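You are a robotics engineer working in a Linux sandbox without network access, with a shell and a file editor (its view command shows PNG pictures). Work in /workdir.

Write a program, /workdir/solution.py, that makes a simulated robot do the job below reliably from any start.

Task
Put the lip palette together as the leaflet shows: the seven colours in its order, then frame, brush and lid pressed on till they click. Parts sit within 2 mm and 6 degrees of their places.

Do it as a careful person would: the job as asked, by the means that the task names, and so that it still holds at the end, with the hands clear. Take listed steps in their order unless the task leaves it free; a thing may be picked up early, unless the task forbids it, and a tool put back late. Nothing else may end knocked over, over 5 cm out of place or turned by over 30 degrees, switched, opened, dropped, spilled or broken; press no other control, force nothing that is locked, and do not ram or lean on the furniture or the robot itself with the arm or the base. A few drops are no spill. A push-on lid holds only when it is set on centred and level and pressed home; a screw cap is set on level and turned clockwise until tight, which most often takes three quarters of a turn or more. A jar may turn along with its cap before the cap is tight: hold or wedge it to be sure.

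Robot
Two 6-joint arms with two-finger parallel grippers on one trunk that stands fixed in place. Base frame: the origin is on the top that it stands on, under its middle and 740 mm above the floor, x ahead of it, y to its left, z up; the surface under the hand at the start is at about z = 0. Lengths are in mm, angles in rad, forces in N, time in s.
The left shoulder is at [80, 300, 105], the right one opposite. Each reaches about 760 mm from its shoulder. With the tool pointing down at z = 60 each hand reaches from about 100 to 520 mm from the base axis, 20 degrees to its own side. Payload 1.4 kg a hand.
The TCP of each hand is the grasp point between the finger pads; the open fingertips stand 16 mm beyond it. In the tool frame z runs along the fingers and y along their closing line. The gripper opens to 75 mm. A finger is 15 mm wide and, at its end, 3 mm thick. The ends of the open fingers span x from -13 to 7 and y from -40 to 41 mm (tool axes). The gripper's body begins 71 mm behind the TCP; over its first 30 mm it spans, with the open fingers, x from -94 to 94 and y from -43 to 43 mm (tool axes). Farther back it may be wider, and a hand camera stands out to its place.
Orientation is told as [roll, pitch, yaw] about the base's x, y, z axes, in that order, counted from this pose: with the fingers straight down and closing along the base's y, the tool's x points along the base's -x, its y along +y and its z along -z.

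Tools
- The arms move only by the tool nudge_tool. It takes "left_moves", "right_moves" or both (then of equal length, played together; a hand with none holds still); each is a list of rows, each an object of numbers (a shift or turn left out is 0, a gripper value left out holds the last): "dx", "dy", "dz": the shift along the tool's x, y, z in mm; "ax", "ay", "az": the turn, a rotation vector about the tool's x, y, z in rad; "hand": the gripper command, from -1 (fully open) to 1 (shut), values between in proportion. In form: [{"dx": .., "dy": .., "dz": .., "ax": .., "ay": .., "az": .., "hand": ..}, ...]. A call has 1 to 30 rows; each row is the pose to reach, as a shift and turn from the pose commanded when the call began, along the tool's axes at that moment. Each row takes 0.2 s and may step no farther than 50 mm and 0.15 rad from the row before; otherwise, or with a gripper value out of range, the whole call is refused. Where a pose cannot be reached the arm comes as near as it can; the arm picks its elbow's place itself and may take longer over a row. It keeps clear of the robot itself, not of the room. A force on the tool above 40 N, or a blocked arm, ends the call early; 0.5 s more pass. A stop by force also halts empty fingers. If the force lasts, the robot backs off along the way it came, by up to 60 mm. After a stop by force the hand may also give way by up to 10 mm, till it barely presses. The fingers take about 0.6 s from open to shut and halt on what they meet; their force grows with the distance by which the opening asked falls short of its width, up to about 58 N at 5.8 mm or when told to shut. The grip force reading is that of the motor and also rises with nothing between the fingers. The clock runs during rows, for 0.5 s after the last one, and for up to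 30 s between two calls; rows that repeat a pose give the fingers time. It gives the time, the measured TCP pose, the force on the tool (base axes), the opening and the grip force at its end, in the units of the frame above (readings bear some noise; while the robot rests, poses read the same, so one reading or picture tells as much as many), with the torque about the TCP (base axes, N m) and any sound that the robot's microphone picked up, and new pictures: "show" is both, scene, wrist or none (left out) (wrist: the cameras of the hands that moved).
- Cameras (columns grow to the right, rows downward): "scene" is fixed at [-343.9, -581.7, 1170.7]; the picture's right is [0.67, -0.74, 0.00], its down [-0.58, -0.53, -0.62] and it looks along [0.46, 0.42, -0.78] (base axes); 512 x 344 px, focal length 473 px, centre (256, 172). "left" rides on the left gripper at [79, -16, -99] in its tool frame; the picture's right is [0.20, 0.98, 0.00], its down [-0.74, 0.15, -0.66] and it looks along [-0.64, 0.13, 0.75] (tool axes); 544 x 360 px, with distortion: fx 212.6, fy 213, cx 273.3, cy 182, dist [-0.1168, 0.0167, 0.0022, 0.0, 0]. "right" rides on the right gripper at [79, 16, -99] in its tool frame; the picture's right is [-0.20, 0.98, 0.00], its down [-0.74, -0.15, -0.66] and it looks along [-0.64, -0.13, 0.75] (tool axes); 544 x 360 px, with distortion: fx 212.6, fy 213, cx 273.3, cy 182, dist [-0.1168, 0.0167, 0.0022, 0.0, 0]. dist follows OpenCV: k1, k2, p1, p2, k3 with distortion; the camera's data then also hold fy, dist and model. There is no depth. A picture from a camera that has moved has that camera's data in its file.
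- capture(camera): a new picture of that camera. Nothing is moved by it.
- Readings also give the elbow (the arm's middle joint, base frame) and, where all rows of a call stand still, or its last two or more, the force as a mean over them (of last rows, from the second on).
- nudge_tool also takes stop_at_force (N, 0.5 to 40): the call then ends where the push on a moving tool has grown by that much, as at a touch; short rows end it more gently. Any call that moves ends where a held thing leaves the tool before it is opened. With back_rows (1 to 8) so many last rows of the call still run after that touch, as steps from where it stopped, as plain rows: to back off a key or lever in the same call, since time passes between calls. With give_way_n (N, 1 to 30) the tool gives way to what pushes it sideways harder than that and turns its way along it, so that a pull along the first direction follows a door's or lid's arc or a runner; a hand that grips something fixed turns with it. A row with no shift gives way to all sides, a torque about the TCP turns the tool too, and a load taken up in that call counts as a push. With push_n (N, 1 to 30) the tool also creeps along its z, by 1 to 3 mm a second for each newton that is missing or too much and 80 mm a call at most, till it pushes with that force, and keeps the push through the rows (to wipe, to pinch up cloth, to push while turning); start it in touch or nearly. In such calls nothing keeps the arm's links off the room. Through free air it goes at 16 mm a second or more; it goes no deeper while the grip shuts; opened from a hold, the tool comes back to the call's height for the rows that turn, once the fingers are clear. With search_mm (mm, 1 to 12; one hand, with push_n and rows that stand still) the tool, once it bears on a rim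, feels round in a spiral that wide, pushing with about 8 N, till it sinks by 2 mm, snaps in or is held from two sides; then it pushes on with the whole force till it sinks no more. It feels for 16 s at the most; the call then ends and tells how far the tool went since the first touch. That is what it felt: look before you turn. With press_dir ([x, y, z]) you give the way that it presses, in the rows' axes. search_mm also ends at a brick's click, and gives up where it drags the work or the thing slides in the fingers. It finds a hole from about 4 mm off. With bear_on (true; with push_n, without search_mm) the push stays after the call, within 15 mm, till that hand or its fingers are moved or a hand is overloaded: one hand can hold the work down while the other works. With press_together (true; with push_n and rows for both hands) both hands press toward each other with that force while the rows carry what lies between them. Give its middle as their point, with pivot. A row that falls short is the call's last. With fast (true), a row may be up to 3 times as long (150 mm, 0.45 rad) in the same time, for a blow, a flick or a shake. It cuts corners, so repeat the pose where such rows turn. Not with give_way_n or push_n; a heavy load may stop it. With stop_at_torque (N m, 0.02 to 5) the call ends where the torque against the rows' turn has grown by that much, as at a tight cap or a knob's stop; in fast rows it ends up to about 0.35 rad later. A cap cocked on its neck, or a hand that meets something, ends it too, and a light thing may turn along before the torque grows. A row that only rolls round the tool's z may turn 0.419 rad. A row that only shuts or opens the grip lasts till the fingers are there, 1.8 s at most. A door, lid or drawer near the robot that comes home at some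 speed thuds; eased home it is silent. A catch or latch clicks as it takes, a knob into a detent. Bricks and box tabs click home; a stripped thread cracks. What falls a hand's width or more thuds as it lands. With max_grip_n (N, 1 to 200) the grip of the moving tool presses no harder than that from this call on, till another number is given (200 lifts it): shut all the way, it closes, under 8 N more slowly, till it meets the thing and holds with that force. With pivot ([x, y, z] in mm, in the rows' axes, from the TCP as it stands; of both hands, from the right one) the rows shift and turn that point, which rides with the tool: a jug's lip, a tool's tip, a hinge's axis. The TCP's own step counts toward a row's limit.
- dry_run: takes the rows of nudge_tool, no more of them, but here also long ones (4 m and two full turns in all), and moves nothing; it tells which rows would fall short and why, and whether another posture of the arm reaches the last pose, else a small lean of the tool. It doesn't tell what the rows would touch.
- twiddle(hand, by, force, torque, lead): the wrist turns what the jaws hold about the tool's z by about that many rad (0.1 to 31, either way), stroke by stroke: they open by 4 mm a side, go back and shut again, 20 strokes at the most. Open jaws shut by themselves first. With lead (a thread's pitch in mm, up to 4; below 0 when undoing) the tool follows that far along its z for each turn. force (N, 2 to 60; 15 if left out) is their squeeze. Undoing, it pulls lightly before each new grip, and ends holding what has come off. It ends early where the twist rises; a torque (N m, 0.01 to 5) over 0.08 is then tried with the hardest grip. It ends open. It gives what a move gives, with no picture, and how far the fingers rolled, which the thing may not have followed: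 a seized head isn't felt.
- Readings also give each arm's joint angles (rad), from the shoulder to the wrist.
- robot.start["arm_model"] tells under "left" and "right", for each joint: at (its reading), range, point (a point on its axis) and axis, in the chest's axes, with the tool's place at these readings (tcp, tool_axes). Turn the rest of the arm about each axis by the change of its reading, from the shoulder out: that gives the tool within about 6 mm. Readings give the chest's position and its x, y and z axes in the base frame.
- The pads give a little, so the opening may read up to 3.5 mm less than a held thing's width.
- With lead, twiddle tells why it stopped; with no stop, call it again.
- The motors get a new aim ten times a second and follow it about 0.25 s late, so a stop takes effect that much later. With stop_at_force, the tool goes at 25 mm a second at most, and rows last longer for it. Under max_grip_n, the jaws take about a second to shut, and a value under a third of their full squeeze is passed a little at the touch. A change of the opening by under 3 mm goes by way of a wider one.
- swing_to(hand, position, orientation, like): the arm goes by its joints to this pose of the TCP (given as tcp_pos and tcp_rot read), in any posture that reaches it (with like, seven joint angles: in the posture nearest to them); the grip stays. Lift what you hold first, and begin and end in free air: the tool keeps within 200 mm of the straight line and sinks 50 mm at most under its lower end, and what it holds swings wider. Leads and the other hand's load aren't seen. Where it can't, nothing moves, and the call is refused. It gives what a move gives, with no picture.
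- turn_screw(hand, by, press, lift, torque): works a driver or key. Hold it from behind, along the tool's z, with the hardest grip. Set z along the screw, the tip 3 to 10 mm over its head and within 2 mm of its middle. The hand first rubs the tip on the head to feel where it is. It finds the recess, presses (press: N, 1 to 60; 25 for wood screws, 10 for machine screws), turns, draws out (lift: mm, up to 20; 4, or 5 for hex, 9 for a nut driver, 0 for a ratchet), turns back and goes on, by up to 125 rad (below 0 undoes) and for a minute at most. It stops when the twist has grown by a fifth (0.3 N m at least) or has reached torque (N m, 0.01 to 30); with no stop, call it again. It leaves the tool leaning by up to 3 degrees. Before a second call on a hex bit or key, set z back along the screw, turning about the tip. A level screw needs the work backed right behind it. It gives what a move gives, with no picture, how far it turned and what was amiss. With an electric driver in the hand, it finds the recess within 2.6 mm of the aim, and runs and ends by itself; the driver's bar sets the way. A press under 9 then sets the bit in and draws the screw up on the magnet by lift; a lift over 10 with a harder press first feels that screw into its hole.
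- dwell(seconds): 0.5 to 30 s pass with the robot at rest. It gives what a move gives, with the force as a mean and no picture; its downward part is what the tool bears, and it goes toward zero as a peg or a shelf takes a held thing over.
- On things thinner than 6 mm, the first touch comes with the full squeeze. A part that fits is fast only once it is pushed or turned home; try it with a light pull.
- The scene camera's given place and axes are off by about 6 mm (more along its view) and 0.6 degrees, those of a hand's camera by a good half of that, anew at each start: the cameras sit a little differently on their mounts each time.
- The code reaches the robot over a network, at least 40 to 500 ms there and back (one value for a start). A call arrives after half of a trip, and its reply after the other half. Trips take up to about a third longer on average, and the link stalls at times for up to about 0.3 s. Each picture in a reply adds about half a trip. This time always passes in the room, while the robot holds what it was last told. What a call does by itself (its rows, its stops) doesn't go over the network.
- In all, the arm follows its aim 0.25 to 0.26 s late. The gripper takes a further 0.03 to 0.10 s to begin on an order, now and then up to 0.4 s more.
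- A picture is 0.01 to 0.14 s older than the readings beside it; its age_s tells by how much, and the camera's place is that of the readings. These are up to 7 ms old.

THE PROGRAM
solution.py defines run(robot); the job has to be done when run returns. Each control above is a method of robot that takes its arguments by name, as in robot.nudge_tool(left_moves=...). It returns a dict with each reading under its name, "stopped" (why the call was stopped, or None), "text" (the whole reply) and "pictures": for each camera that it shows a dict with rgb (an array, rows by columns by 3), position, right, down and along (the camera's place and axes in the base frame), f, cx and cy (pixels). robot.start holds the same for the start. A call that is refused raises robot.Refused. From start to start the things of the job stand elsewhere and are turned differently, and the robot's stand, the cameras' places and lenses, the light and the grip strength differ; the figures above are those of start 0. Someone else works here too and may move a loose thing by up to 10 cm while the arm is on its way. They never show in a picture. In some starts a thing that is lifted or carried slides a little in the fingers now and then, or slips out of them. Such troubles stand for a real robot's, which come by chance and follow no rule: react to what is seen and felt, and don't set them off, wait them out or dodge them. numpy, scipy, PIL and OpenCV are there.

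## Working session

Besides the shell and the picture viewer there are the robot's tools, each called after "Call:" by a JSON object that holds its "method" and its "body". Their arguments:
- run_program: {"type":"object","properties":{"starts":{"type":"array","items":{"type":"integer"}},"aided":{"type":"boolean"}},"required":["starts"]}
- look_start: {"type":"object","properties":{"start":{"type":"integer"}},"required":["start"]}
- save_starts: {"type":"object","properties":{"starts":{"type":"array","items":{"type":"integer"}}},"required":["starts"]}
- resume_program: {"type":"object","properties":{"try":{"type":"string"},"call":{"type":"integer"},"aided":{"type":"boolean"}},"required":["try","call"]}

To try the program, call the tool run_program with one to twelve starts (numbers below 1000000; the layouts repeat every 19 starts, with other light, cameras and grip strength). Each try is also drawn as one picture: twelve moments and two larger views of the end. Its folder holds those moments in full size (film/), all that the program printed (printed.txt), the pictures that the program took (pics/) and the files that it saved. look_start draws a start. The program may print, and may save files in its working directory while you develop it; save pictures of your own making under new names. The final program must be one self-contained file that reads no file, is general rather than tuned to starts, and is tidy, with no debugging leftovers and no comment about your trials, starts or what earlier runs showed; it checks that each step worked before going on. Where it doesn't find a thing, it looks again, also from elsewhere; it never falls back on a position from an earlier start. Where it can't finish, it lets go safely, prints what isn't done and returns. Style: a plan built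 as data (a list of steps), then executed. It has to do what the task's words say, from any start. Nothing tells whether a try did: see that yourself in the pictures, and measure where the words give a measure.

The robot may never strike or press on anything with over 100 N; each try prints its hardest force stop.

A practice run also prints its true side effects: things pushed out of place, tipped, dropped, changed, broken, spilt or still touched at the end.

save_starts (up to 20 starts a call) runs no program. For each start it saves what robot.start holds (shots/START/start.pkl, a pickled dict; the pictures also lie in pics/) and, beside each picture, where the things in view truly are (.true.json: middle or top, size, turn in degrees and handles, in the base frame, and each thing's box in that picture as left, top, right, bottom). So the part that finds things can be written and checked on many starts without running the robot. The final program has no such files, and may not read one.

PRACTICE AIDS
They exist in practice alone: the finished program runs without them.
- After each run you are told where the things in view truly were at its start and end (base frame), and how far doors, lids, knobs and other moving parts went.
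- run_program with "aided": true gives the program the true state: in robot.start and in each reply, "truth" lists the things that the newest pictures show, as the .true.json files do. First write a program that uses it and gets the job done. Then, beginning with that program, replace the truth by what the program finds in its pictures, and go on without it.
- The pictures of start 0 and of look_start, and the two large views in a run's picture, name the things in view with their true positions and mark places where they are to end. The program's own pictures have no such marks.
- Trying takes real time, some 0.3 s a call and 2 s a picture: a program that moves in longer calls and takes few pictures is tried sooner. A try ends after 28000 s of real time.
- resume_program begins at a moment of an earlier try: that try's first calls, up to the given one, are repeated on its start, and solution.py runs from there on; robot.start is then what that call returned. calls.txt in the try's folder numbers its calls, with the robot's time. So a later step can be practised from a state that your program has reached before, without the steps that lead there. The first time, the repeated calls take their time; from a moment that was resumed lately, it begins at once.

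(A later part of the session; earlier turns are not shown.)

```bash
cd /workdir && cat src/00_head.py src/10_shapes.py src/20_view.py
```

```text
"""Puts the lip palette together: seven colour pans, then frame, brush and lid.

The arms' readings are off by millimetres and degrees, so everything is measured with the hand
cameras: edge models of the parts are fitted to the pictures, and one Kalman filter keeps the
parts' poses together with the errors of both arms. Lengths are in mm, angles in rad.
"""
import re
from collections import namedtuple
from contextlib import suppress
from functools import partial
from itertools import chain, islice, product, starmap

import cv2
import numpy as np
from scipy.ndimage import gaussian_filter1d
from scipy.spatial.transform import Rotation


# ---------------------------------------------------------------- geometry

TOOL_DOWN = np.diag([-1.0, 1.0, -1.0])


def turn(vector):
    return cv2.Rodrigues(np.asarray(vector, float))[0]


def turn_vector(matrix):
    return Rotation.from_matrix(matrix).as_rotvec()


def pose(rotation=None, position=(0, 0, 0)):
    result = np.eye(4)
    if rotation is not None:
        result[:3, :3] = rotation
    result[:3, 3] = position
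    return result


def flat(x=0.0, y=0.0, z=0.0, yaw=0.0):
    return pose(turn([0, 0, yaw]), (x, y, z))


def either_way(x, y, z):
    return np.array([flat(x, y, z, yaw) for yaw in (0, np.pi)])


def tool_pose(x, y, z, yaw=0.0, pitch=0.0):
    return flat(x, y, z, yaw) @ pose(turn([0, pitch, 0]) @ TOOL_DOWN)


def raised(frame, height):
    return flat(z=height) @ frame


def backed(tool, height):
    """The tool's pose drawn back along its fingers till it is that much higher."""
    return tool @ flat(z=height / tool[2, 2])


def inverse(frame):
    return pose(frame[:3, :3].T, -frame[:3, :3].T @ frame[:3, 3])


def apply(frame, points):
    return np.asarray(points, float) @ frame[:3, :3].T + frame[:3, 3]


def shifted(frame, step):
    """The frame after a small shift and turn (six numbers) along its own axes."""
    return frame @ pose(turn(step[3:]), step[:3])


def step_between(first, second):
    relative = inverse(first) @ second
    return np.r_[relative[:3, 3], turn_vector(relative[:3, :3])]


def adjoint(frame):
    """Carries small steps from the frame's own axes into those of its parent."""
    rotation, (x, y, z) = frame[:3, :3], frame[:3, 3]
    result = np.zeros((6, 6))
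    result[:3, :3] = result[3:, 3:] = rotation
    result[:3, 3:] = np.array([[0, -z, y], [z, 0, -x], [-y, x, 0]]) @ rotation
    return result


def yaw_of(frame):
    return np.arctan2(frame[1, 0], frame[0, 0])


def tilt_of(frame):
    return np.arccos(np.clip(frame[2, 2], -1, 1))


def wrap(angle, period=2 * np.pi):
    return (angle + period / 2) % period - period / 2


def unit(vectors):
    return vectors / np.maximum(np.linalg.norm(vectors, axis=-1, keepdims=True), 1e-9)


def grid(xs, ys, z=0.0):
    return np.stack(np.broadcast_arrays(*np.meshgrid(xs, ys), z), -1)


def box_distance(points, low, high):
    """Distance of points from a box; below zero inside it."""
    beyond = np.maximum(np.asarray(low) - points, points - np.asarray(high))
    return np.linalg.norm(np.maximum(beyond, 0), axis=-1) + np.minimum(beyond.max(-1), 0)
# ---------------------------------------------------------------- edge models

# What changes across an edge, going outward, in the channels (light, red, blue) of a View.
ANY, LIGHTER, DARKER, LESS_RED, LESS_PINK = (0, 0, 0), (1, 0, 0), (-1, 0, 0), (0, -1, 0), (0, -1, -1)
ALWAYS = (0, 0, 0)
WELL_PITCH, WELL_Y = 27.0, 6.0
TRAY_FLOOR = 5.0
PAGE = pose(turn([np.radians(63), 0, 0]))


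class Shape:
    """A thing as points on its edges, with boxes for its bulk. Its z is 0 at its foot.

    Its mistakes are the steps by which a match of its sketch may be off. To be taken as found,
    the least share of its edges has to show, and its reddish points have to look so.
    """

    def __init__(self, half, height, contrast=0.12, span=1.5, blur=0.01, noise=(0.25, 0.004),
                 scale_doubt=0.003):
        self.half, self.height = np.array(half, float), height
        self.contrast, self.span, self.blur = contrast, span, blur
        self.noise, self.scale_doubt = noise, scale_doubt
        self.solids, self.rows, self.outline_only = [], [], False
        self.mistakes, self.yaw_doubt, self.reddish, self.least = [flat()], 0.04, None, 0.52
        self.bulk = [(np.r_[-self.half, 0], np.r_[self.half, height])]

    def line(self, start, end, outward, count, change, facing=ALWAYS, also=ALWAYS, radius=0):
        """Adds an edge. It is seen where the eye is on the plus side of facing and of also."""
        start, end = np.array(start, float), np.array(end, float)
        for share in (np.arange(count) + 0.7) / (count + 0.4):
            self.rows.append(np.r_[start + share * (end - start), unit(end - start), outward,
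                                   change, facing, also, radius])

    def rectangle(self, xs, ys, z, counts, change, side=0):
        """Adds a level rectangle; side 1 keeps the sides toward the eye, -1 those away from it."""
        for sign, x, y in zip((-1, 1), xs, ys):
            along_x, along_y = np.array([0, sign, 0]), np.array([sign, 0, 0])
            self.line((xs[0], y, z), (xs[1], y, z), along_x, counts[0], change, side * along_x)
            self.line((x, ys[0], z), (x, ys[1], z), along_y, counts[1], change, side * along_y)

    def outline(self, half, low, high, counts, change, corners=0):
        """Adds the outline of an upright block."""
        xs, ys = (-half[0], half[0]), (-half[1], half[1])
        self.rectangle(xs, ys, low, counts, change, 1)
        self.rectangle(xs, ys, high, counts, change, -1)
        for x, y, side in product((-1, 1), (-1, 1), (-1, 1)) if corners else ():
            corner = (x * half[0], y * half[1])
            self.line((*corner, low), (*corner, high), (x, y, 0), corners, change,
                      (side * x, 0, 0), (0, -side * y, 0))

    def end_sketch(self, z, degrees=(0, 180)):
        """Takes the edges so far, flat at that height, as the sketch that is sought at these yaws."""
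        rows = np.array([row for row in self.rows if row[12:15] @ row[6:9] >= 0 and not row[15:18].any()])
        self.sketch, self.sketch_height, self.yaws = rows[:, [0, 1, 6, 7]], z, np.radians(np.arange(*degrees, 4))

    def block(self, half, low, high, middle=(0, 0)):
        self.solids.append((np.r_[np.subtract(middle, half), low], np.r_[np.add(middle, half), high]))

    def covers(self, frame):
        """Whether the origin of a frame, given in the shape's axes, lies over its foot."""
        low, high = self.bulk[0]
        return box_distance(frame[:2, 3], low[:2], high[:2]) < 2

    def finish(self):
        rows = np.array(self.rows)
        self.points, self.along, self.outward, self.change, self.facing, self.also = (
            rows[:, i:i + 3] for i in range(0, 18, 3))
        self.radius = rows[:, 18]
        return self


def well_x(index):
    return (index - 3) * WELL_PITCH


def case_shape(filled=()):
    """The open case, with pans in these wells."""
    shape = Shape((102, 29), 19 if filled else 9)
    shape.outline((102, 29), 2, 4.1, (20, 6), LIGHTER)
    shape.end_sketch(5)
    shape.rectangle((-97.8, 97.8), (-25, 25), 9, (20, 6), DARKER)
    shape.rectangle((-92, 92), (-22, -14), 9, (24, 3), LESS_RED)
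    for well, x in enumerate(map(well_x, range(7))):
        if well in filled:
            shape.rectangle((x - 8.6, x + 8.6), (WELL_Y - 12.6, WELL_Y + 12.6), 19, (3, 6), ANY, -1)
            shape.block((11.5, 15.5), 9, 14.5, (x, WELL_Y))
            shape.block((8.4, 12.4), 14, 18.4, (x, WELL_Y))
        else:
            shape.rectangle((x - 12.7, x + 12.7), (-10.85, 22.35), 9.5, (3, 4), LIGHTER, 1)
            shape.rectangle((x - 12.7, x + 12.7), (-10.85, 22.35), 8.5, (3, 4), LIGHTER, -1)
    shape.block((97.5, 24.8), 0, 8)
    shape.mistakes.append(flat(yaw=np.pi))
    shape.least = 0.41
    return shape.finish()


def pan_shape():
    shape = Shape((11, 15), 14, noise=(0.35, 0.03), scale_doubt=0.15)
    shape.outline((10.7, 14.75), 1.7, 9.5, (7, 9), ANY, 3)
    shape.end_sketch(13)
    shape.rectangle((-8.6, 8.6), (-12.6, 12.6), 14, (7, 9), ANY, -1)
    shape.block((10.5, 14.55), 2.5, 9)
    shape.block((8.4, 12.4), 9, 13.4)
    shape.outline_only = True
    shape.mistakes, shape.yaw_doubt = [flat(yaw=third * np.pi / 3) for third in range(3)], 0.3
    return shape.finish()


def frame_shape():
    shape = Shape((102, 29), 20, noise=(0.3, 0.008))
    shape.outline((102, 29), 0, 9.2, (20, 6), ANY)
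    shape.end_sketch(6)
    shape.rectangle((-102, 102), (-29, 29), 9.2, (10, 3), ANY, 1)
    shape.rectangle((-98.7, 98.7), (-26.5, 26.5), 13.2, (12, 4), ANY)
    for x in map(well_x, range(7)):
        shape.rectangle((x - 10.3, x + 10.3), (-8.8, 20.9), 13.2, (3, 4), ANY, 1)
        shape.rectangle((x - 10.4, x + 10.4), (-8, 21.5), 9.2, (3, 4), ANY, -1)
    shape.block((98.6, 26.4), 0.1, 8.7)
    shape.reddish = grid(well_x(np.arange(6) + 0.5), np.linspace(-8, 22, 6), 13.2)
    shape.mistakes.append(flat(yaw=np.pi))
    return shape.finish()


def framed_case_shape():
    shape = Shape((102, 29), 28)
    shape.outline((102, 29), 5, 14.2, (20, 6), ANY)
    shape.end_sketch(10)
    shape.rectangle((-98.7, 98.7), (-26.5, 26.5), 18.2, (8, 4), ANY, 1)
    for x in map(well_x, range(7)):
        shape.rectangle((x - 10.3, x + 10.3), (-8.8, 20.9), 18.2, (4, 5), LIGHTER)
    shape.block((98.6, 26.4), 0, 17.5)
    shape.mistakes.append(flat(yaw=np.pi))
    shape.least = 0.43
    return shape.finish()


def lid_shape():
    shape = Shape((102, 29), 17, contrast=0.02, span=4, blur=1, noise=(0.5, 0.01))
    shape.outline((102.1, 29.15), 0.4, 16.5, (24, 8), LESS_PINK, 2)
    shape.end_sketch(8)
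    shape.least = 0.56
    return shape.finish()


def brush_shape():
    shape = Shape((75, 4), 4, noise=(0.3, 0.004), scale_doubt=0.01)
    for side in (-1, 1):
        shape.line((-42, 0, 0), (42, 0, 0), (0, side, 0), 14, LIGHTER, radius=side * 3.7)
        shape.line((side * 50.5, -0.5, 0), (side * 50.5, 0.5, 0), (side, 0, 0), 3, LIGHTER)
    shape.end_sketch(0)
    for side in (-1, 1):
        for end in (-1, 1):
            shape.line((end * 52, 0, 0), (end * 72, 0, 0), (0, side, 0), 5, ANY, radius=side * 2.6)
        shape.line((side * 74.7, -0.5, 0), (side * 74.7, 0.5, 0), (side, 0, 0), 3, ANY)
    shape.bulk = [((-75, -4, -4), (75, 4, 4))]
    shape.reddish, shape.least = grid(np.r_[-69:-52:3, 54:71:3], [0]), 0.62
    return shape.finish()


def tray_shape():
    shape = Shape((120, 120), 9, contrast=0.07, span=3, noise=(0.8, 0.004))
    shape.outline((120.6, 120.6), 4, 8, (16, 16), LESS_RED)
    shape.end_sketch(6, (0, 90))
    shape.bulk = [((-120, -120, 0), (120, 120, 1))]
    for low, high in ((-121, -116), (116, 121)):
        shape.bulk += [((low, -121, 0), (high, 121, 8)), ((-121, low, 0), (121, high, 8))]
    return shape.finish()


def leaflet_shape():
    shape = Shape((210, 0), 265, contrast=0.04, span=3, noise=(1.0, 0.01), scale_doubt=0.01)
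    shape.line((-205, 0, 2), (205, 0, 2), (0, -1, 0), 40, LESS_RED)
    shape.end_sketch(2, (-130, -50))
    for side in (-1, 1):
        shape.line(*apply(PAGE, [(210 * side, 2, 0), (210 * side, 110, 0)]), (side, 0, 0), 12, LESS_RED)
    shape.mistakes = [flat(x) for x in range(-160, 161, 40)]
    shape.bulk = [((-218, 0.55 * z - 8, 0), (218, 200, z + 15)) for z in range(0, 270, 15)]
    return shape.finish()


# Corners of the finger on the camera's side and of the other: tool x, out from the pad, tool z.
FINGER_CORNERS = np.array([
    [[6.2, 2.8, 15.4], [6.2, 7.6, -12.1], [6.1, 25.3, -54.1], [6.1, 25.3, -60.0],
     [1.4, -0.4, 21.4], [-56.8, 2.4, -44.1]],
    [[6.8, 2.0, 14.9], [6.9, 6.7, -12.5], [6.5, 22.5, -49.2], [4.6, 24.5, -65.8],
     [1.8, -1.2, 19.8], [-50.6, 2.0, -35.0]]])


def finger_corners(camera_side, width):
    return [np.c_[corners[:, 0], side * (corners[:, 1] + width / 2), corners[:, 2]]
            for corners, side in zip(FINGER_CORNERS, (camera_side, -camera_side))]


def finger_shape(camera_side, width):
    shape = Shape((0, 0), 0, noise=(0.15, 0.002))
    for corners, side in zip(finger_corners(camera_side, width), (camera_side, -camera_side)):
        tip, knee, shoulder, top, inner_tip, root = corners
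        for start, end, count in ((tip, knee, 7), (knee, shoulder, 12), (shoulder, top, 2)):
            shape.line(start, end, (0, side, 0), count, LIGHTER)
        start, end = (inner_tip + share * (root - inner_tip) for share in (0.1, 0.8))
        shape.line(start, end, (0, -side, 0), 12, LIGHTER)
    return shape.finish()


COLOURS = {"purple": (79, 38, 83), "red": (137, 30, 31), "pink": (168, 89, 108), "gold": (135, 97, 31),
           "orange": (164, 81, 42), "brown": (72, 41, 29), "beige": (149, 112, 85)}
TRAYS = ("first tray", "second tray")
SHAPES = {"case": case_shape(), "frame": frame_shape(), "lid": lid_shape(), "brush": brush_shape(),
          "leaflet": leaflet_shape(), **dict.fromkeys(TRAYS, tray_shape()), **dict.fromkeys(COLOURS, pan_shape())}
FRAMED_CASE = framed_case_shape()
# ---------------------------------------------------------------- pictures

TABLE_GREEN = (106, 112, 94)
Edges = namedtuple("Edges", "slopes offsets strengths")
Fit = namedtuple("Fit", "pose step covariance quality count merit")


def sample(image, pixels):
    grid = pixels.reshape(-1, pixels.shape[-2], 2).astype(np.float32)
    values = cv2.remap(image, grid, None, cv2.INTER_LINEAR, borderMode=cv2.BORDER_REPLICATE)
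    return values.reshape(pixels.shape[:-1] + image.shape[2:])


def behind(points, eye, low, high, start=0):
    """Which points the box hides from the eye; with a start below 0, also those in front of it."""
    rays = eye - points + 1e-9
    first, second = (low - points) / rays, (high - points) / rays
    leaves = np.minimum(np.maximum(first, second).min(-1), 1)
    return leaves > np.maximum(np.minimum(first, second).max(-1), start) + 1e-3


def table_colour(rgb):
    """The colour of the green table: that of the least red among the lit parts of the picture."""
    small = cv2.resize(rgb, None, fx=0.25, fy=0.25, interpolation=cv2.INTER_AREA).reshape(-1, 3) + 1
    small = small[small.mean(1) > 0.6 * np.median(small.mean(1))]
    redness = small[:, 0] / small[:, 1]
    return np.median(small[redness <= np.percentile(redness, 15)], 0)


def tints(rgb):
    """Colours as light, red and blue."""
    red, green, blue = np.moveaxis(np.log(rgb + 12), -1, 0)
    return np.stack([np.sqrt(rgb.mean(-1)) / 4, 3 * (red - green), 1.5 * (blue - green)], -1)


class View:
    """One picture of a hand camera, with the arm's readings at that moment."""

    def __init__(self, picture, arm, joints, width):
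        self.arm, self.joints, self.width = arm, joints, width
        self.focal = np.array([picture["f"], picture.get("fy", picture["f"])])
        self.centre = np.array([picture["cx"], picture["cy"]])
        self.distortion = np.array(picture.get("dist", np.zeros(5)))
        rgb = np.asarray(picture["rgb"], np.float32)
        self.size = np.array(rgb.shape[1::-1])
        self.rgb = (rgb * (TABLE_GREEN / table_colour(rgb))).astype(np.float32)
        self.channels = tints(cv2.GaussianBlur(self.rgb, (0, 0), 0.6))
        self.channels[..., 0] = tints(self.rgb)[..., 0]
        self.hidden = np.zeros(rgb.shape[:2], np.float32)
        self.seen, self.missed = set(), set()

    def project(self, points):
        depth = np.maximum(points[..., 2], 1e-3)
        x, y = np.clip(points[..., 0] / depth, -9, 9), np.clip(points[..., 1] / depth, -9, 9)
        k1, k2, p1, p2, k3 = self.distortion
        square = x * x + y * y
        gain = 1 + square * (k1 + square * (k2 + square * k3))
        return self.centre + self.focal * np.stack(
            [x * gain + 2 * p1 * x * y + p2 * (square + 2 * x * x),
             y * gain + p1 * (square + 2 * y * y) + 2 * p2 * x * y], -1)

    def shows(self, pixels):
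        inside = ((pixels > 3) & (pixels < self.size - 4)).all(-1)
        return inside & (sample(self.hidden, np.clip(pixels, 0, 4000)) < 0.1)

    def colours(self, frame, points):
        """The tints at a frame's points, the frame given in the camera's axes, and which of them show."""
        points = apply(frame, points)
        pixels = self.project(points)
        return sample(self.channels, pixels), self.shows(pixels) & (points[..., 2] > 20)

    def hide_gripper(self, tool):
        """Masks fingers and body, given the tool's pose in the camera's axes."""
        side, half = self.arm.camera_side, self.width / 2
        solids = [list(product((-60, 8), (-half - 26, half + 26), (-72, -95))),
                  list(product((-60, 8), (-side * (half + 24), side * (45 - half)), (-64, -95)))]
        for tip, knee, shoulder, top, _, root in finger_corners(side, self.width):
            heel = tip - (7, 2.5 * np.sign(tip[1]), -0.5)
            solids += [[tip, knee, root, heel], [knee, shoulder, top, root, top - (0, 0, 25), root - (0, 0, 25)]]
        for corners in solids:
            outline = np.concatenate([np.linspace(*ends, 6) for ends in product(apply(tool, corners), repeat=2)])
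            cv2.fillConvexPoly(self.hidden, cv2.convexHull(self.project(outline).round().astype(np.int32)), 1.0)
        self.hidden[int(self.size[1] * 0.84):, 90:-90] = 1
        self.hidden = cv2.dilate(self.hidden, np.ones((5, 5)))

    def edge_points(self, shape, frame, blockers=()):
        """The shape's edge points in its own axes, their pixels, and which of them can be seen."""
        eye = inverse(frame)[:3, 3]
        rays = eye - shape.points
        points = shape.points + shape.radius[:, None] * unit(np.cross(rays, shape.along))
        pixels = self.project(apply(frame, points))
        seen = ((rays * shape.facing).sum(1) >= 0) & ((rays * shape.also).sum(1) >= 0)
        seen &= self.shows(pixels)
        for low, high in shape.solids:
            seen &= ~behind(points, eye, low, high, -1 if shape.outline_only else 0)
        for place, low, high in blockers:
            back = inverse(place)
            seen &= ~behind(apply(back @ frame, points), back[:3, 3], low, high)
        return points, pixels, seen

    def edges(self, shape, frame, reach, blockers):
        """Seeks edges across each of the shape's edge points, up to reach pixels away."""
        points, pixels, seen = self.edge_points(shape, frame, blockers)
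        if seen.sum() < 8:
            return None
        points, pixels, change = points[seen], pixels[seen], shape.change[seen]
        rates = np.stack([(self.project(apply(frame, points + 0.05 * axis)) - pixels) / 0.05
                          for axis in np.eye(3)], -1)
        along = unit(np.einsum("nij,nj->ni", rates, shape.along[seen]))
        across = along[:, ::-1] * (-1, 1)
        outward = np.where(shape.radius[seen, None] != 0, points - shape.points[seen], shape.outward[seen])
        across *= np.sign(np.einsum("ni,nij,nj->n", across, rates, outward))[:, None]
        slopes = np.einsum("ni,nij->nj", across, rates)
        steps = np.arange(-reach - 1, reach + 1.01, 0.5)
        line = pixels[:, None] + across[:, None] * steps[:, None]
        spread = np.arange(-shape.span, shape.span + 0.1)
        profile = sum(sample(self.channels, line + along[:, None] * k) for k in spread) / len(spread)
        rise = gaussian_filter1d(profile[:, 2:] - profile[:, :-2], 2 * shape.blur, axis=1)
        response = np.where(change.any(1)[:, None], (rise * change[:, None]).sum(2),
                            np.linalg.norm(rise, axis=2))
        before, here, after = response[:, :-2], response[:, 1:-1], response[:, 2:]
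        offsets = steps[2:-2] + 0.25 * (before - after) / np.minimum(before + after - 2 * here, -1e-6)
        peaks = np.where((here >= before) & (here > after) & self.shows(line[:, 2:-2]), here, 0).clip(0)
        best = np.argsort(-peaks, 1)[:, :int(2 + reach / 3)]
        peaks, offsets = (np.take_along_axis(values, best, 1) for values in (peaks, offsets))
        strengths = peaks ** 2 / (peaks ** 2 + shape.contrast ** 2 + (0.25 * peaks[:, :1]) ** 2)
        return Edges(np.c_[slopes, np.cross(points, slopes)], np.where(peaks > 0, offsets, 0), strengths)

    def locate(self, shape, guess, covariance, blockers=(), starts=40):
        """Fits the shape near a guess of its pose in the camera's axes. Gives a Fit or None."""
        first = self.edges(shape, guess, 2, blockers)
        if first is None:
            return None
        prior = np.linalg.inv(covariance)
        spread = np.sqrt(np.einsum("ni,ij,nj->n", first.slopes, covariance, first.slopes))
        spread = np.percentile(spread, 80)
        found = self.edges(shape, guess, int(np.clip(2.5 * spread + 2, 3, 26)), blockers)
        random = np.random.default_rng(0).standard_normal((starts * 12, 6))
        steps = np.r_[np.zeros((1, 6)), 1.2 * random @ np.linalg.cholesky(covariance).T]
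        blur = np.clip(spread / 3, 1, 3)
        steps = steps[np.argsort(-settle(found, steps, prior, 0, blur)[1])[:starts]]
        for width in np.geomspace(blur, 0.7, 6):
            steps, merits = settle(found, steps, prior, 0, width, True)
        chosen = []
        for step in steps[np.argsort(-merits)]:
            if len(chosen) < 3 and all(np.std(found.slopes @ (step - other)) > 1 for other in chosen):
                chosen.append(step)
        fits = [self.polish(shape, guess, step, prior, blockers) for step in chosen]
        return max(filter(None, fits), key=lambda fit: fit.merit, default=None)

    def polish(self, shape, guess, step, prior, blockers):
        frame = shifted(guess, step)
        for reach, widths in ((5, (1.6, 1.2, 1.0)), (3, (0.9, 0.7, 0.6)), (2, (0.6, 0.5))):
            found = self.edges(shape, frame, reach, blockers)
            if found is None:
                return None
            mean, steps = step_between(frame, guess), np.zeros((1, 6))
            for width in widths:
                steps, _ = settle(found, steps, prior, mean, width, True)
            frame = shifted(frame, steps[0])
        misses = found.offsets - (found.slopes @ steps[0])[:, None]
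        likely = found.strengths * np.exp(-misses ** 2 / (2 * 0.7 ** 2))
        weights = likely / (likely.sum(1, keepdims=True) + 0.15)
        information = found.slopes.T @ (found.slopes * weights.sum(1)[:, None])
        covariance = np.linalg.inv(information + np.diag([1e-4] * 3 + [1.0] * 3))
        rest = covariance @ found.slopes.T @ (weights * misses).sum(1)
        middle = np.array([0, 0, shape.height / 2])
        ray = inverse(frame)[:3, 3] - middle
        nod = 2 * np.cross(unit(ray), (0, 0, 1))
        resizing = shape.scale_doubt * np.array([np.r_[ray, 0, 0, 0], np.r_[np.cross(middle, nod), nod]])
        covariance = covariance + np.diag(np.repeat(shape.noise, 3) ** 2) + resizing.T @ resizing
        away = step_between(guess, frame)
        hits = likely.max(1)
        return Fit(frame, rest, covariance, hits.mean(), len(hits),
                   (hits - 0.3).sum() - 0.25 * min(away @ prior @ away, 40))


def settle(edges, steps, prior, mean, width, improve=False):
    """Rates pose steps by the edges near them; if asked, first draws each toward those edges."""
    misses = edges.offsets - (steps @ edges.slopes.T)[..., None]
    likely = edges.strengths * np.exp(-misses ** 2 / (2 * width ** 2))
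    away = steps - mean
    merits = likely.max(2).sum(1) - 0.25 * np.einsum("hi,ij,hj->h", away, prior, away)
    if improve:
        weights = likely / (likely.sum(2, keepdims=True) + 0.15) / max(width, 1) ** 2
        normal = (edges.slopes.T * weights.sum(2)[:, None]) @ edges.slopes + prior
        pull = (weights * misses).sum(2) @ edges.slopes - away @ prior
        steps = steps + np.linalg.solve(normal, pull[..., None])[..., 0]
    return steps, merits
```

```bash
cd /workdir && cat src/25_search.py src/30_arm.py src/40_world.py
```

```text
# ---------------------------------------------------------------- searching a picture

Lead = namedtuple("Lead", "score view frame")
CELL = 3.3
# Glare adds white light to a colour; the more of it a reading needs, the less likely that reading is.
GLARES, GLARE_COSTS = np.array([0, 0.06, 0.15, 0.3, 0.6, 1.2, 2.5]), np.array([0, 0.5, 1, 2, 3, 5, 7])
GLARE = np.array([120, 115, 108])


def colour_costs(tint, colours=COLOURS):
    """How badly tints match each of the pans' colours."""
    costs = {}
    for colour in colours:
        expected = tints((np.array(COLOURS[colour]) ** 2.2 + GLARES[:, None] * GLARE ** 2.2) ** (1 / 2.2))
        spread = (0.22, 0.11, 0.04) + np.abs(expected) @ np.array([[0, 0, 0], [0, 0.07, 0.02], [0, 0, 0.06]])
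        misses = (tint[..., None, :] - expected) / spread
        costs[colour] = ((misses ** 2).sum(-1) + GLARE_COSTS).min(-1)
    return costs


def from_above(view, camera, height):
    """The picture as a map of the level at that height: its points, their tints, and which show."""
    middle = camera[:2, 3] + 90 * unit(camera[:2, 2])
    points = grid(*(np.arange(-280, 280, CELL) + centre for centre in middle), height)
    image, shown = view.colours(inverse(camera), points)
    shown &= np.linalg.norm(points[..., :2] - camera[:2, 3], axis=-1) < 2.2 * camera[2, 3]
    return points, cv2.GaussianBlur(image, (0, 0), 1.0), shown


def moved(padded, margin, offset):
    x, y = np.rint(offset).astype(int) + margin
    return padded[y:padded.shape[0] - 2 * margin + y, x:padded.shape[1] - 2 * margin + x]


def sketch_scores(image, shown, shape):
    """For each place on the map, how well the shape's sketch matches there, and at which yaw."""
    slopes, change = 2.6 * np.array(np.gradient(image, axis=(1, 0))), shape.change[0]
    slopes = (slopes @ change)[None] if change.any() else np.moveaxis(slopes, -1, 0)
    slopes, shown = np.ascontiguousarray(slopes, np.float32), cv2.erode(shown.astype(np.float32), np.ones((5, 5)))
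    margin = int(np.linalg.norm(shape.half) / CELL) + 4
    totals = np.zeros((len(shape.yaws),) + shown.shape, np.float32)
    for total, yaw in zip(totals, shape.yaws):
        rotation = turn([0, 0, yaw])[:2, :2].astype(np.float32)
        parts = [slopes[:, 0] * x + slopes[:, 1] * y for x, y in rotation.T]
        sizes = [np.sqrt((part ** 2).sum(0)) for part in parts]
        for axis, sign in product((0, 1), (-1, 1)):
            rise = (sign * parts[axis][0] if change.any() else sizes[axis]) - 0.7 * sizes[1 - axis]
            rise = np.maximum(rise, 0) ** 2
            hits = cv2.dilate(rise / (rise + (2 * shape.contrast) ** 2), np.ones((3, 3)))
            side = shape.sketch[shape.sketch[:, 2 + axis] == sign, :2]
            hits = (hits - 0.3) * shown * (0.2, 0.3)[axis] / max(len(side), 1)
            hits = cv2.copyMakeBorder(hits, *[margin] * 4, cv2.BORDER_CONSTANT)
            for point in side:
                total += moved(hits, margin, rotation @ point / CELL)
    return totals.max(0), shape.yaws[totals.argmax(0)]


def spot_scores(image, shown, colour):
    """For each place on the map, how much it looks like a spot of a pan's size in that colour."""
    padded = cv2.copyMakeBorder(image, *[10] * 4, cv2.BORDER_REPLICATE)
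    costs = np.full(shown.shape, 50.0, np.float32)
    hopeful = shown & (np.linalg.norm(image - tints(np.array(TABLE_GREEN)), axis=2) > 0.4)
    costs[hopeful] = colour_costs(image[hopeful], [colour])[colour].clip(0, 50)
    ring = [np.abs(image - moved(padded, 10, 9 * turn([0, 0, angle])[:2, 0])) @ (0.4, 1, 1.5)
            for angle in np.arange(12) * np.pi / 6]
    standing_out = np.minimum(np.sort(ring, 0)[3] / 0.5, 1)
    return cv2.GaussianBlur(standing_out * (1 - costs / 50), (0, 0), 1.5), np.zeros(shown.shape)


def leads(view, camera, thing, height, allowed):
    """The level poses at which a picture most likely shows the thing, each with its score."""
    points, image, shown = from_above(view, camera, height + thing.shape.sketch_height)
    scores, yaws = (spot_scores(image, shown, thing.name) if thing.name in COLOURS
                    else sketch_scores(image, shown, thing.shape))
    summits = (scores >= cv2.dilate(scores, np.ones((7, 7)))) & (scores > 0.08)
    frames = [flat(*point[:2], height, yaw) for point, yaw in zip(points[summits], yaws[summits])]
    best = [i for i in np.argsort(-scores[summits]) if allowed(frames[i])][:3]
    return [Lead(scores[summits][i] * 0.7 ** rank, view, frames[i]) for rank, i in enumerate(best)]


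def read_order(view, page):
    """The colours from left to right in the page's drawing from above, or None if not legible."""
    points = grid(np.arange(80, 216), np.arange(40, 101))
    image, shown = view.colours(page, points)
    light, sides = np.log(image[..., 0] + 0.1), []
    for size, outward, distance in (((3, 21), (1, 0), 45.7), ((81, 3), (0, 1), 13.2)):
        strips = cv2.copyMakeBorder(cv2.blur(light, size), *[50] * 4, cv2.BORDER_REPLICATE)
        for way in (np.array(outward), -np.array(outward)):
            sides.append(moved(strips, 50, way * (distance + 2)) - moved(strips, 50, way * (distance - 2)))
    inked = np.min(sides, 0) * cv2.erode(shown.astype(np.uint8), np.ones((33, 99)), borderValue=0)
    row, column = np.unravel_index(inked.argmax(), inked.shape)
    if inked[row, column] < 0.06:
        return None
    columns = np.rint(column + 12.07 * np.arange(-3, 4)).astype(int)
    printed = np.array([image[row:row + 6, x - 1:x + 2].mean((0, 1)) for x in columns])
    printed, real = ((colours - colours.mean(0)) / colours.std(0)
                     for colours in (printed, tints(np.array(list(COLOURS.values())))))
    costs = ((printed[:, None] - real) ** 2).sum(2)
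    order = costs.argmin(1)
    legible = len(set(order)) == len(COLOURS) and costs.min(1).max() < 0.5
    return [list(COLOURS)[index] for index in order] if legible else None
# ---------------------------------------------------------------- arms

JOINTS = [0, 1, 3, 4, 5, 6]


def read_pose(reading, name):
    rotation = Rotation.from_euler("xyz", reading[name + "_tcp_rot"]).as_matrix() @ TOOL_DOWN
    return pose(rotation, reading[name + "_tcp_pos"])


class Chain:
    """The kinematics of one arm as its motors tell them."""

    def __init__(self, start, name):
        model = start["arm_model"][name]
        chest = pose(np.array(start["chest axes"]).T, start["chest position"])
        self.name, self.side = name, 1 if name == "left" else -1
        self.axes = unit(np.array(model["axis"])[JOINTS] @ chest[:3, :3].T)
        self.points = apply(chest, np.array(model["point"])[JOINTS])
        self.at, self.limits = np.array(model["at"])[JOINTS], np.array(model["range"])[JOINTS]
        axes = Rotation.from_matrix(np.array(model["tool_axes"]).T).as_matrix()
        self.tool = chest @ pose(axes, model["tcp"])
        picture = start["pictures"][name]
        axes = Rotation.from_matrix(np.array([picture[k] for k in ("right", "down", "along")]).T)
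        self.mount = inverse(read_pose(start, name)) @ pose(axes.as_matrix(), picture["position"])
        self.camera_side = int(np.sign(self.mount[1, 3]))
        wrist = self.points[5] + self.axes[5] * (self.axes[5] @ (self.points[4] - self.points[5]))
        self.wrist = apply(inverse(self.tool), wrist)
        links = np.diff(np.r_[self.points[1:4], [wrist]], axis=0)
        radial = np.cross(self.axes[1], (0, 0, 1))
        self.links = links[:, 2] + 1j * (links @ radial)
        self.links *= np.exp(-1j * np.cumsum(self.at[1:4]))
        self.shoulder = self.points[1, 2] + 1j * ((self.points[1] - self.points[0]) @ radial)
        self.zero = np.zeros(6)
        self.zero = self.at - self.solve(self.tool)
        self.limits[2, 0] = self.zero[2] - np.angle(self.links[1] / self.links[0]) + 0.1

    def forward(self, joints):
        """The tool's pose, and the base-frame step that a turn of each joint gives it."""
        frame, twists = np.eye(4), []
        for axis, point, angle in zip(self.axes, self.points, joints - self.at):
            now = frame[:3, :3] @ axis
            twists.append(np.r_[np.cross(apply(frame, point), now), now])
            rotation = turn(axis * angle)
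            frame = frame @ pose(rotation, point - rotation @ point)
        return frame @ self.tool, np.array(twists).T

    def solve(self, frames):
        """Joint angles (elbow up) for one tool pose or many; NaN where the arm is too short."""
        x_axis, z_axis = frames[..., :3, 0], frames[..., :3, 2]
        wrist = frames[..., :3, :3] @ self.wrist + frames[..., :3, 3]
        away = wrist[..., :2] - self.points[0, :2]
        bearing = np.arctan2(away[..., 1], away[..., 0])
        normal = np.stack([-np.sin(bearing), np.cos(bearing), 0 * bearing], -1)
        swivel = unit(np.cross(z_axis, normal))
        pitch = np.pi + np.arctan2(-swivel[..., 2], (swivel[..., :2] * unit(away)).sum(-1))
        span = (wrist[..., 2] + 1j * np.linalg.norm(away, axis=-1) - self.shoulder
                - self.links[2] * np.exp(1j * pitch))
        upper, fore = np.abs(self.links[:2])
        cosine = (np.abs(span) ** 2 - upper ** 2 - fore ** 2) / (2 * upper * fore)
        bend = np.arccos(np.where(np.abs(cosine) < 1, cosine, np.nan))
        shoulder = np.angle(span) - np.angle(upper + fore * np.exp(1j * bend)) - np.angle(self.links[0])
        elbow = bend - np.angle(self.links[1] / self.links[0])
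        roll = np.arctan2((np.cross(swivel, -x_axis) * z_axis).sum(-1), -(swivel * x_axis).sum(-1))
        tilt = np.arccos(np.clip(-self.side * (z_axis * normal).sum(-1), -1, 1))
        return self.zero + np.stack([-self.side * bearing, shoulder, elbow, pitch - shoulder - elbow,
                                     tilt, -self.side * roll], -1)

    def slack(self, joints):
        """How far the joints are from the nearest end of their ranges; -1 where out of reach."""
        room = np.minimum(joints - self.limits[:, 0], self.limits[:, 1] - joints)
        return np.nan_to_num(room.min(-1), nan=-1.0)

    def read(self, reading):
        told = np.array(reading[self.name + "_joint angles"])[JOINTS]
        solved = self.solve(read_pose(reading, self.name))
        return (told + solved) / 2 if np.abs(told - solved).max() < 0.01 else told


class Arm(Chain):
    """One arm with the joint angles that it was told to take and what it last read."""

    def __init__(self, start, name):
        super().__init__(start, name)
        self.aim, self.opening, self.astray, self.parked = self.read(start), 75.0, True, False
        self.note(start)

    def note(self, reading):
        self.joints, self.width = self.read(reading), reading[self.name + "_width"]
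        self.force = np.array(reading[self.name + "_wrist_force"])

    def rows(self, path):
        told = self.forward(self.aim)[0]
        return [dict(zip(("dx", "dy", "dz", "ax", "ay", "az"),
                         step_between(told, self.forward(joints)[0]).tolist()),
                     hand=1 - self.opening / 37.5) for joints in path]
# ---------------------------------------------------------------- what is known of the world

# An arm's errors: base shift and tilt, joint offsets, joint gains, passing joint play, camera mount.
BASE, OFFSETS, GAINS, PLAY, MOUNT = (slice(i, i + 6) for i in range(0, 30, 6))
PLAY_SPREAD = np.array([0.004, 0.004, 0.004, 0.005, 0.005, 0.006])
ARM_SPREAD = np.r_[[15] * 3, [0.02] * 3, [0.045] * 6, [0.025] * 6, PLAY_SPREAD, 2, 2, 4.5, [0.004] * 3]


class Thing:
    """A part and its pose: on the table, or in a hand (its parent is then the arm)."""

    def __init__(self, name, index):
        self.name, self.shape, self.slots = name, SHAPES[name], slice(index, index + 6)
        self.pose = self.parent = None
        self.failed_grips = []


class World:
    """Kalman filter over the errors of both arms and the poses of all things."""

    def __init__(self, arms):
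        self.slots = {arm: slice(30 * i, 30 * i + 30) for i, arm in enumerate(arms)}
        self.errors = {arm: np.zeros(30) for arm in arms}
        self.joints = {arm: arm.at for arm in arms}
        self.things = {name: Thing(name, 30 * len(arms) + 6 * i) for i, name in enumerate(SHAPES)}
        spread = np.r_[np.tile(ARM_SPREAD, len(arms)), np.zeros(6 * len(SHAPES))]
        self.covariance, self.size = np.diag(spread ** 2), len(spread)
        for arm in arms:
            tool, rates = self.tool(arm, arm.at)
            self.update((adjoint(inverse(tool)) @ rates)[:3], np.zeros(3), np.eye(3) * 5.0 ** 2)

    def known(self):
        return [thing for thing in self.things.values() if thing.pose is not None]

    def tool(self, arm, joints):
        """The tool's true pose, and the base-frame step that each of the filter's numbers gives it."""
        errors, away = self.errors[arm], joints - arm.at
        frame, twists = arm.forward(joints + errors[OFFSETS] + errors[GAINS] * away + errors[PLAY])
        foot = pose(None, arm.points[0])
        base = shifted(foot, errors[BASE]) @ inverse(foot)
        twists = adjoint(base) @ twists
        rates = np.zeros((6, self.size))
        rates[:, self.slots[arm]] = np.c_[adjoint(base @ foot), twists, twists * away, twists,
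                                          np.zeros((6, 6))]
        return base @ frame, rates

    def joints_for(self, arm, frames):
        """The joint readings at which the tool truly has that pose, or each of these poses."""
        errors, foot = self.errors[arm], pose(None, arm.points[0])
        joints = arm.solve(foot @ inverse(shifted(foot, errors[BASE])) @ frames)
        return arm.at + (joints - arm.at - errors[OFFSETS] - errors[PLAY]) / (1 + errors[GAINS])

    def camera(self, arm, joints):
        tool, rates = self.tool(arm, joints)
        camera = tool @ shifted(arm.mount, self.errors[arm][MOUNT])
        rates[:, self.slots[arm]][:, MOUNT] = adjoint(camera)
        return camera, rates

    def holder(self, arm):
        return self.tool(arm, self.joints[arm]) if arm else (np.eye(4), np.zeros((6, self.size)))

    def place(self, thing):
        frame, rates = self.holder(thing.parent)
        rates[:, thing.slots] = adjoint(frame @ thing.pose)
        return frame @ thing.pose, rates

    def where(self, thing):
        return self.place(thing)[0]

    def doubt(self, thing):
        """How unsure a thing's place is, sideways."""
        return np.sqrt(np.diag(self.covariance)[thing.slots][:2].max())

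    def update(self, rates, misses, noise):
        spread = self.covariance @ rates.T
        gain = np.linalg.solve(rates @ spread + noise, spread.T).T
        change = gain @ misses
        self.covariance = self.covariance - gain @ spread.T
        self.covariance = (self.covariance + self.covariance.T) / 2
        for arm, slots in self.slots.items():
            self.errors[arm] = self.errors[arm] + change[slots]
        for thing in self.known():
            thing.pose = shifted(thing.pose, change[thing.slots])

    def moved(self, arm, joints):
        """Lets the joints' play fade with the way that the arm has gone."""
        kept = np.exp(-np.linalg.norm(joints - self.joints[arm]) / 0.8)
        slots = np.arange(self.size)[self.slots[arm]][PLAY]
        self.covariance[slots] *= kept
        self.covariance[:, slots] *= kept
        self.covariance[slots, slots] += (1 - kept ** 2) * PLAY_SPREAD ** 2
        self.errors[arm][PLAY] *= kept
        self.joints[arm] = joints

    def put(self, thing, frame, spread, parent=None, rates=None):
        """Sets a thing's base-frame pose anew; rates tell how that pose hangs on other numbers."""
        holder, holder_rates = self.holder(parent)
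        rows = np.zeros((6, self.size)) if rates is None else adjoint(inverse(frame)) @ (rates - holder_rates)
        cross = rows @ self.covariance
        self.covariance[thing.slots], self.covariance[:, thing.slots] = cross, cross.T
        self.covariance[thing.slots, thing.slots] = cross @ rows.T + np.diag(np.square(spread))
        thing.pose, thing.parent = inverse(holder) @ frame, parent

    def hand_over(self, thing, parent, spread):
        frame, rates = self.place(thing)
        self.put(thing, frame, spread, parent, rates)

    def gripped(self, thing, arm):
        """Takes in that the fingers have shut on the thing and set it square, unless it lay far askew."""
        self.hand_over(thing, arm, [0.2] * 3 + [0.003] * 3)
        self.loosen(thing, (0.3, 5, 0.3, 0.2, 0.015, 0.3), thing.pose)
        axis = max(np.r_[thing.pose[:3, :2].T, -thing.pose[:3, :2].T], key=lambda axis: axis[1])
        rates = adjoint(thing.pose) @ np.eye(self.size)[thing.slots]
        rates[:3] += np.cross(rates[3:].T, thing.pose[:3, 3]).T
        self.update(rates[[1, 3, 5]], np.array([-thing.pose[1, 3], -axis[2], axis[0]]),
                    np.diag([0.4, 0.02, 0.02 if abs(axis[0]) < 0.15 else 2]) ** 2)

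    def loosen(self, thing, spread, frame=np.eye(4)):
        """Makes a pose less sure, along the thing's own axes or those in which it stands as that frame."""
        back = adjoint(pose(frame[:3, :3].T))
        self.covariance[thing.slots, thing.slots] += back @ np.diag(np.square(spread)) @ back.T

    def rest(self, thing, height, spread):
        """Takes in that the thing lies level, with its foot at about that height."""
        frame, rates = self.place(thing)
        rates = adjoint(inverse(pose(None, frame[:3, 3]))) @ rates
        self.update(rates[2:5], np.array([height - frame[2, 3], frame[1, 2], -frame[0, 2]]),
                    np.diag([spread, 0.002, 0.002]) ** 2)

    def expect(self, view, place):
        """A place as the view's camera would have it: pose, rates in its own axes, covariance."""
        (camera, camera_rates), (frame, rates) = self.camera(view.arm, view.joints), place
        rates = adjoint(inverse(frame)) @ (rates - camera_rates)
        return inverse(camera) @ frame, rates, rates @ self.covariance @ rates.T

    def take_in(self, view, place, fit):
        guess, rates, _ = self.expect(view, place)
        self.update(rates, step_between(guess, fit.pose) + fit.step, fit.covariance)

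    def blockers(self, view, thing):
        """Boxes that may hide a thing, each with its pose in the camera's axes."""
        back = inverse(self.camera(view.arm, view.joints)[0])
        return [(back @ self.where(other), low - (2.5, 2.5, 0), high + 2.5)
                for other in self.known() if other is not thing for low, high in other.shape.solids]
```

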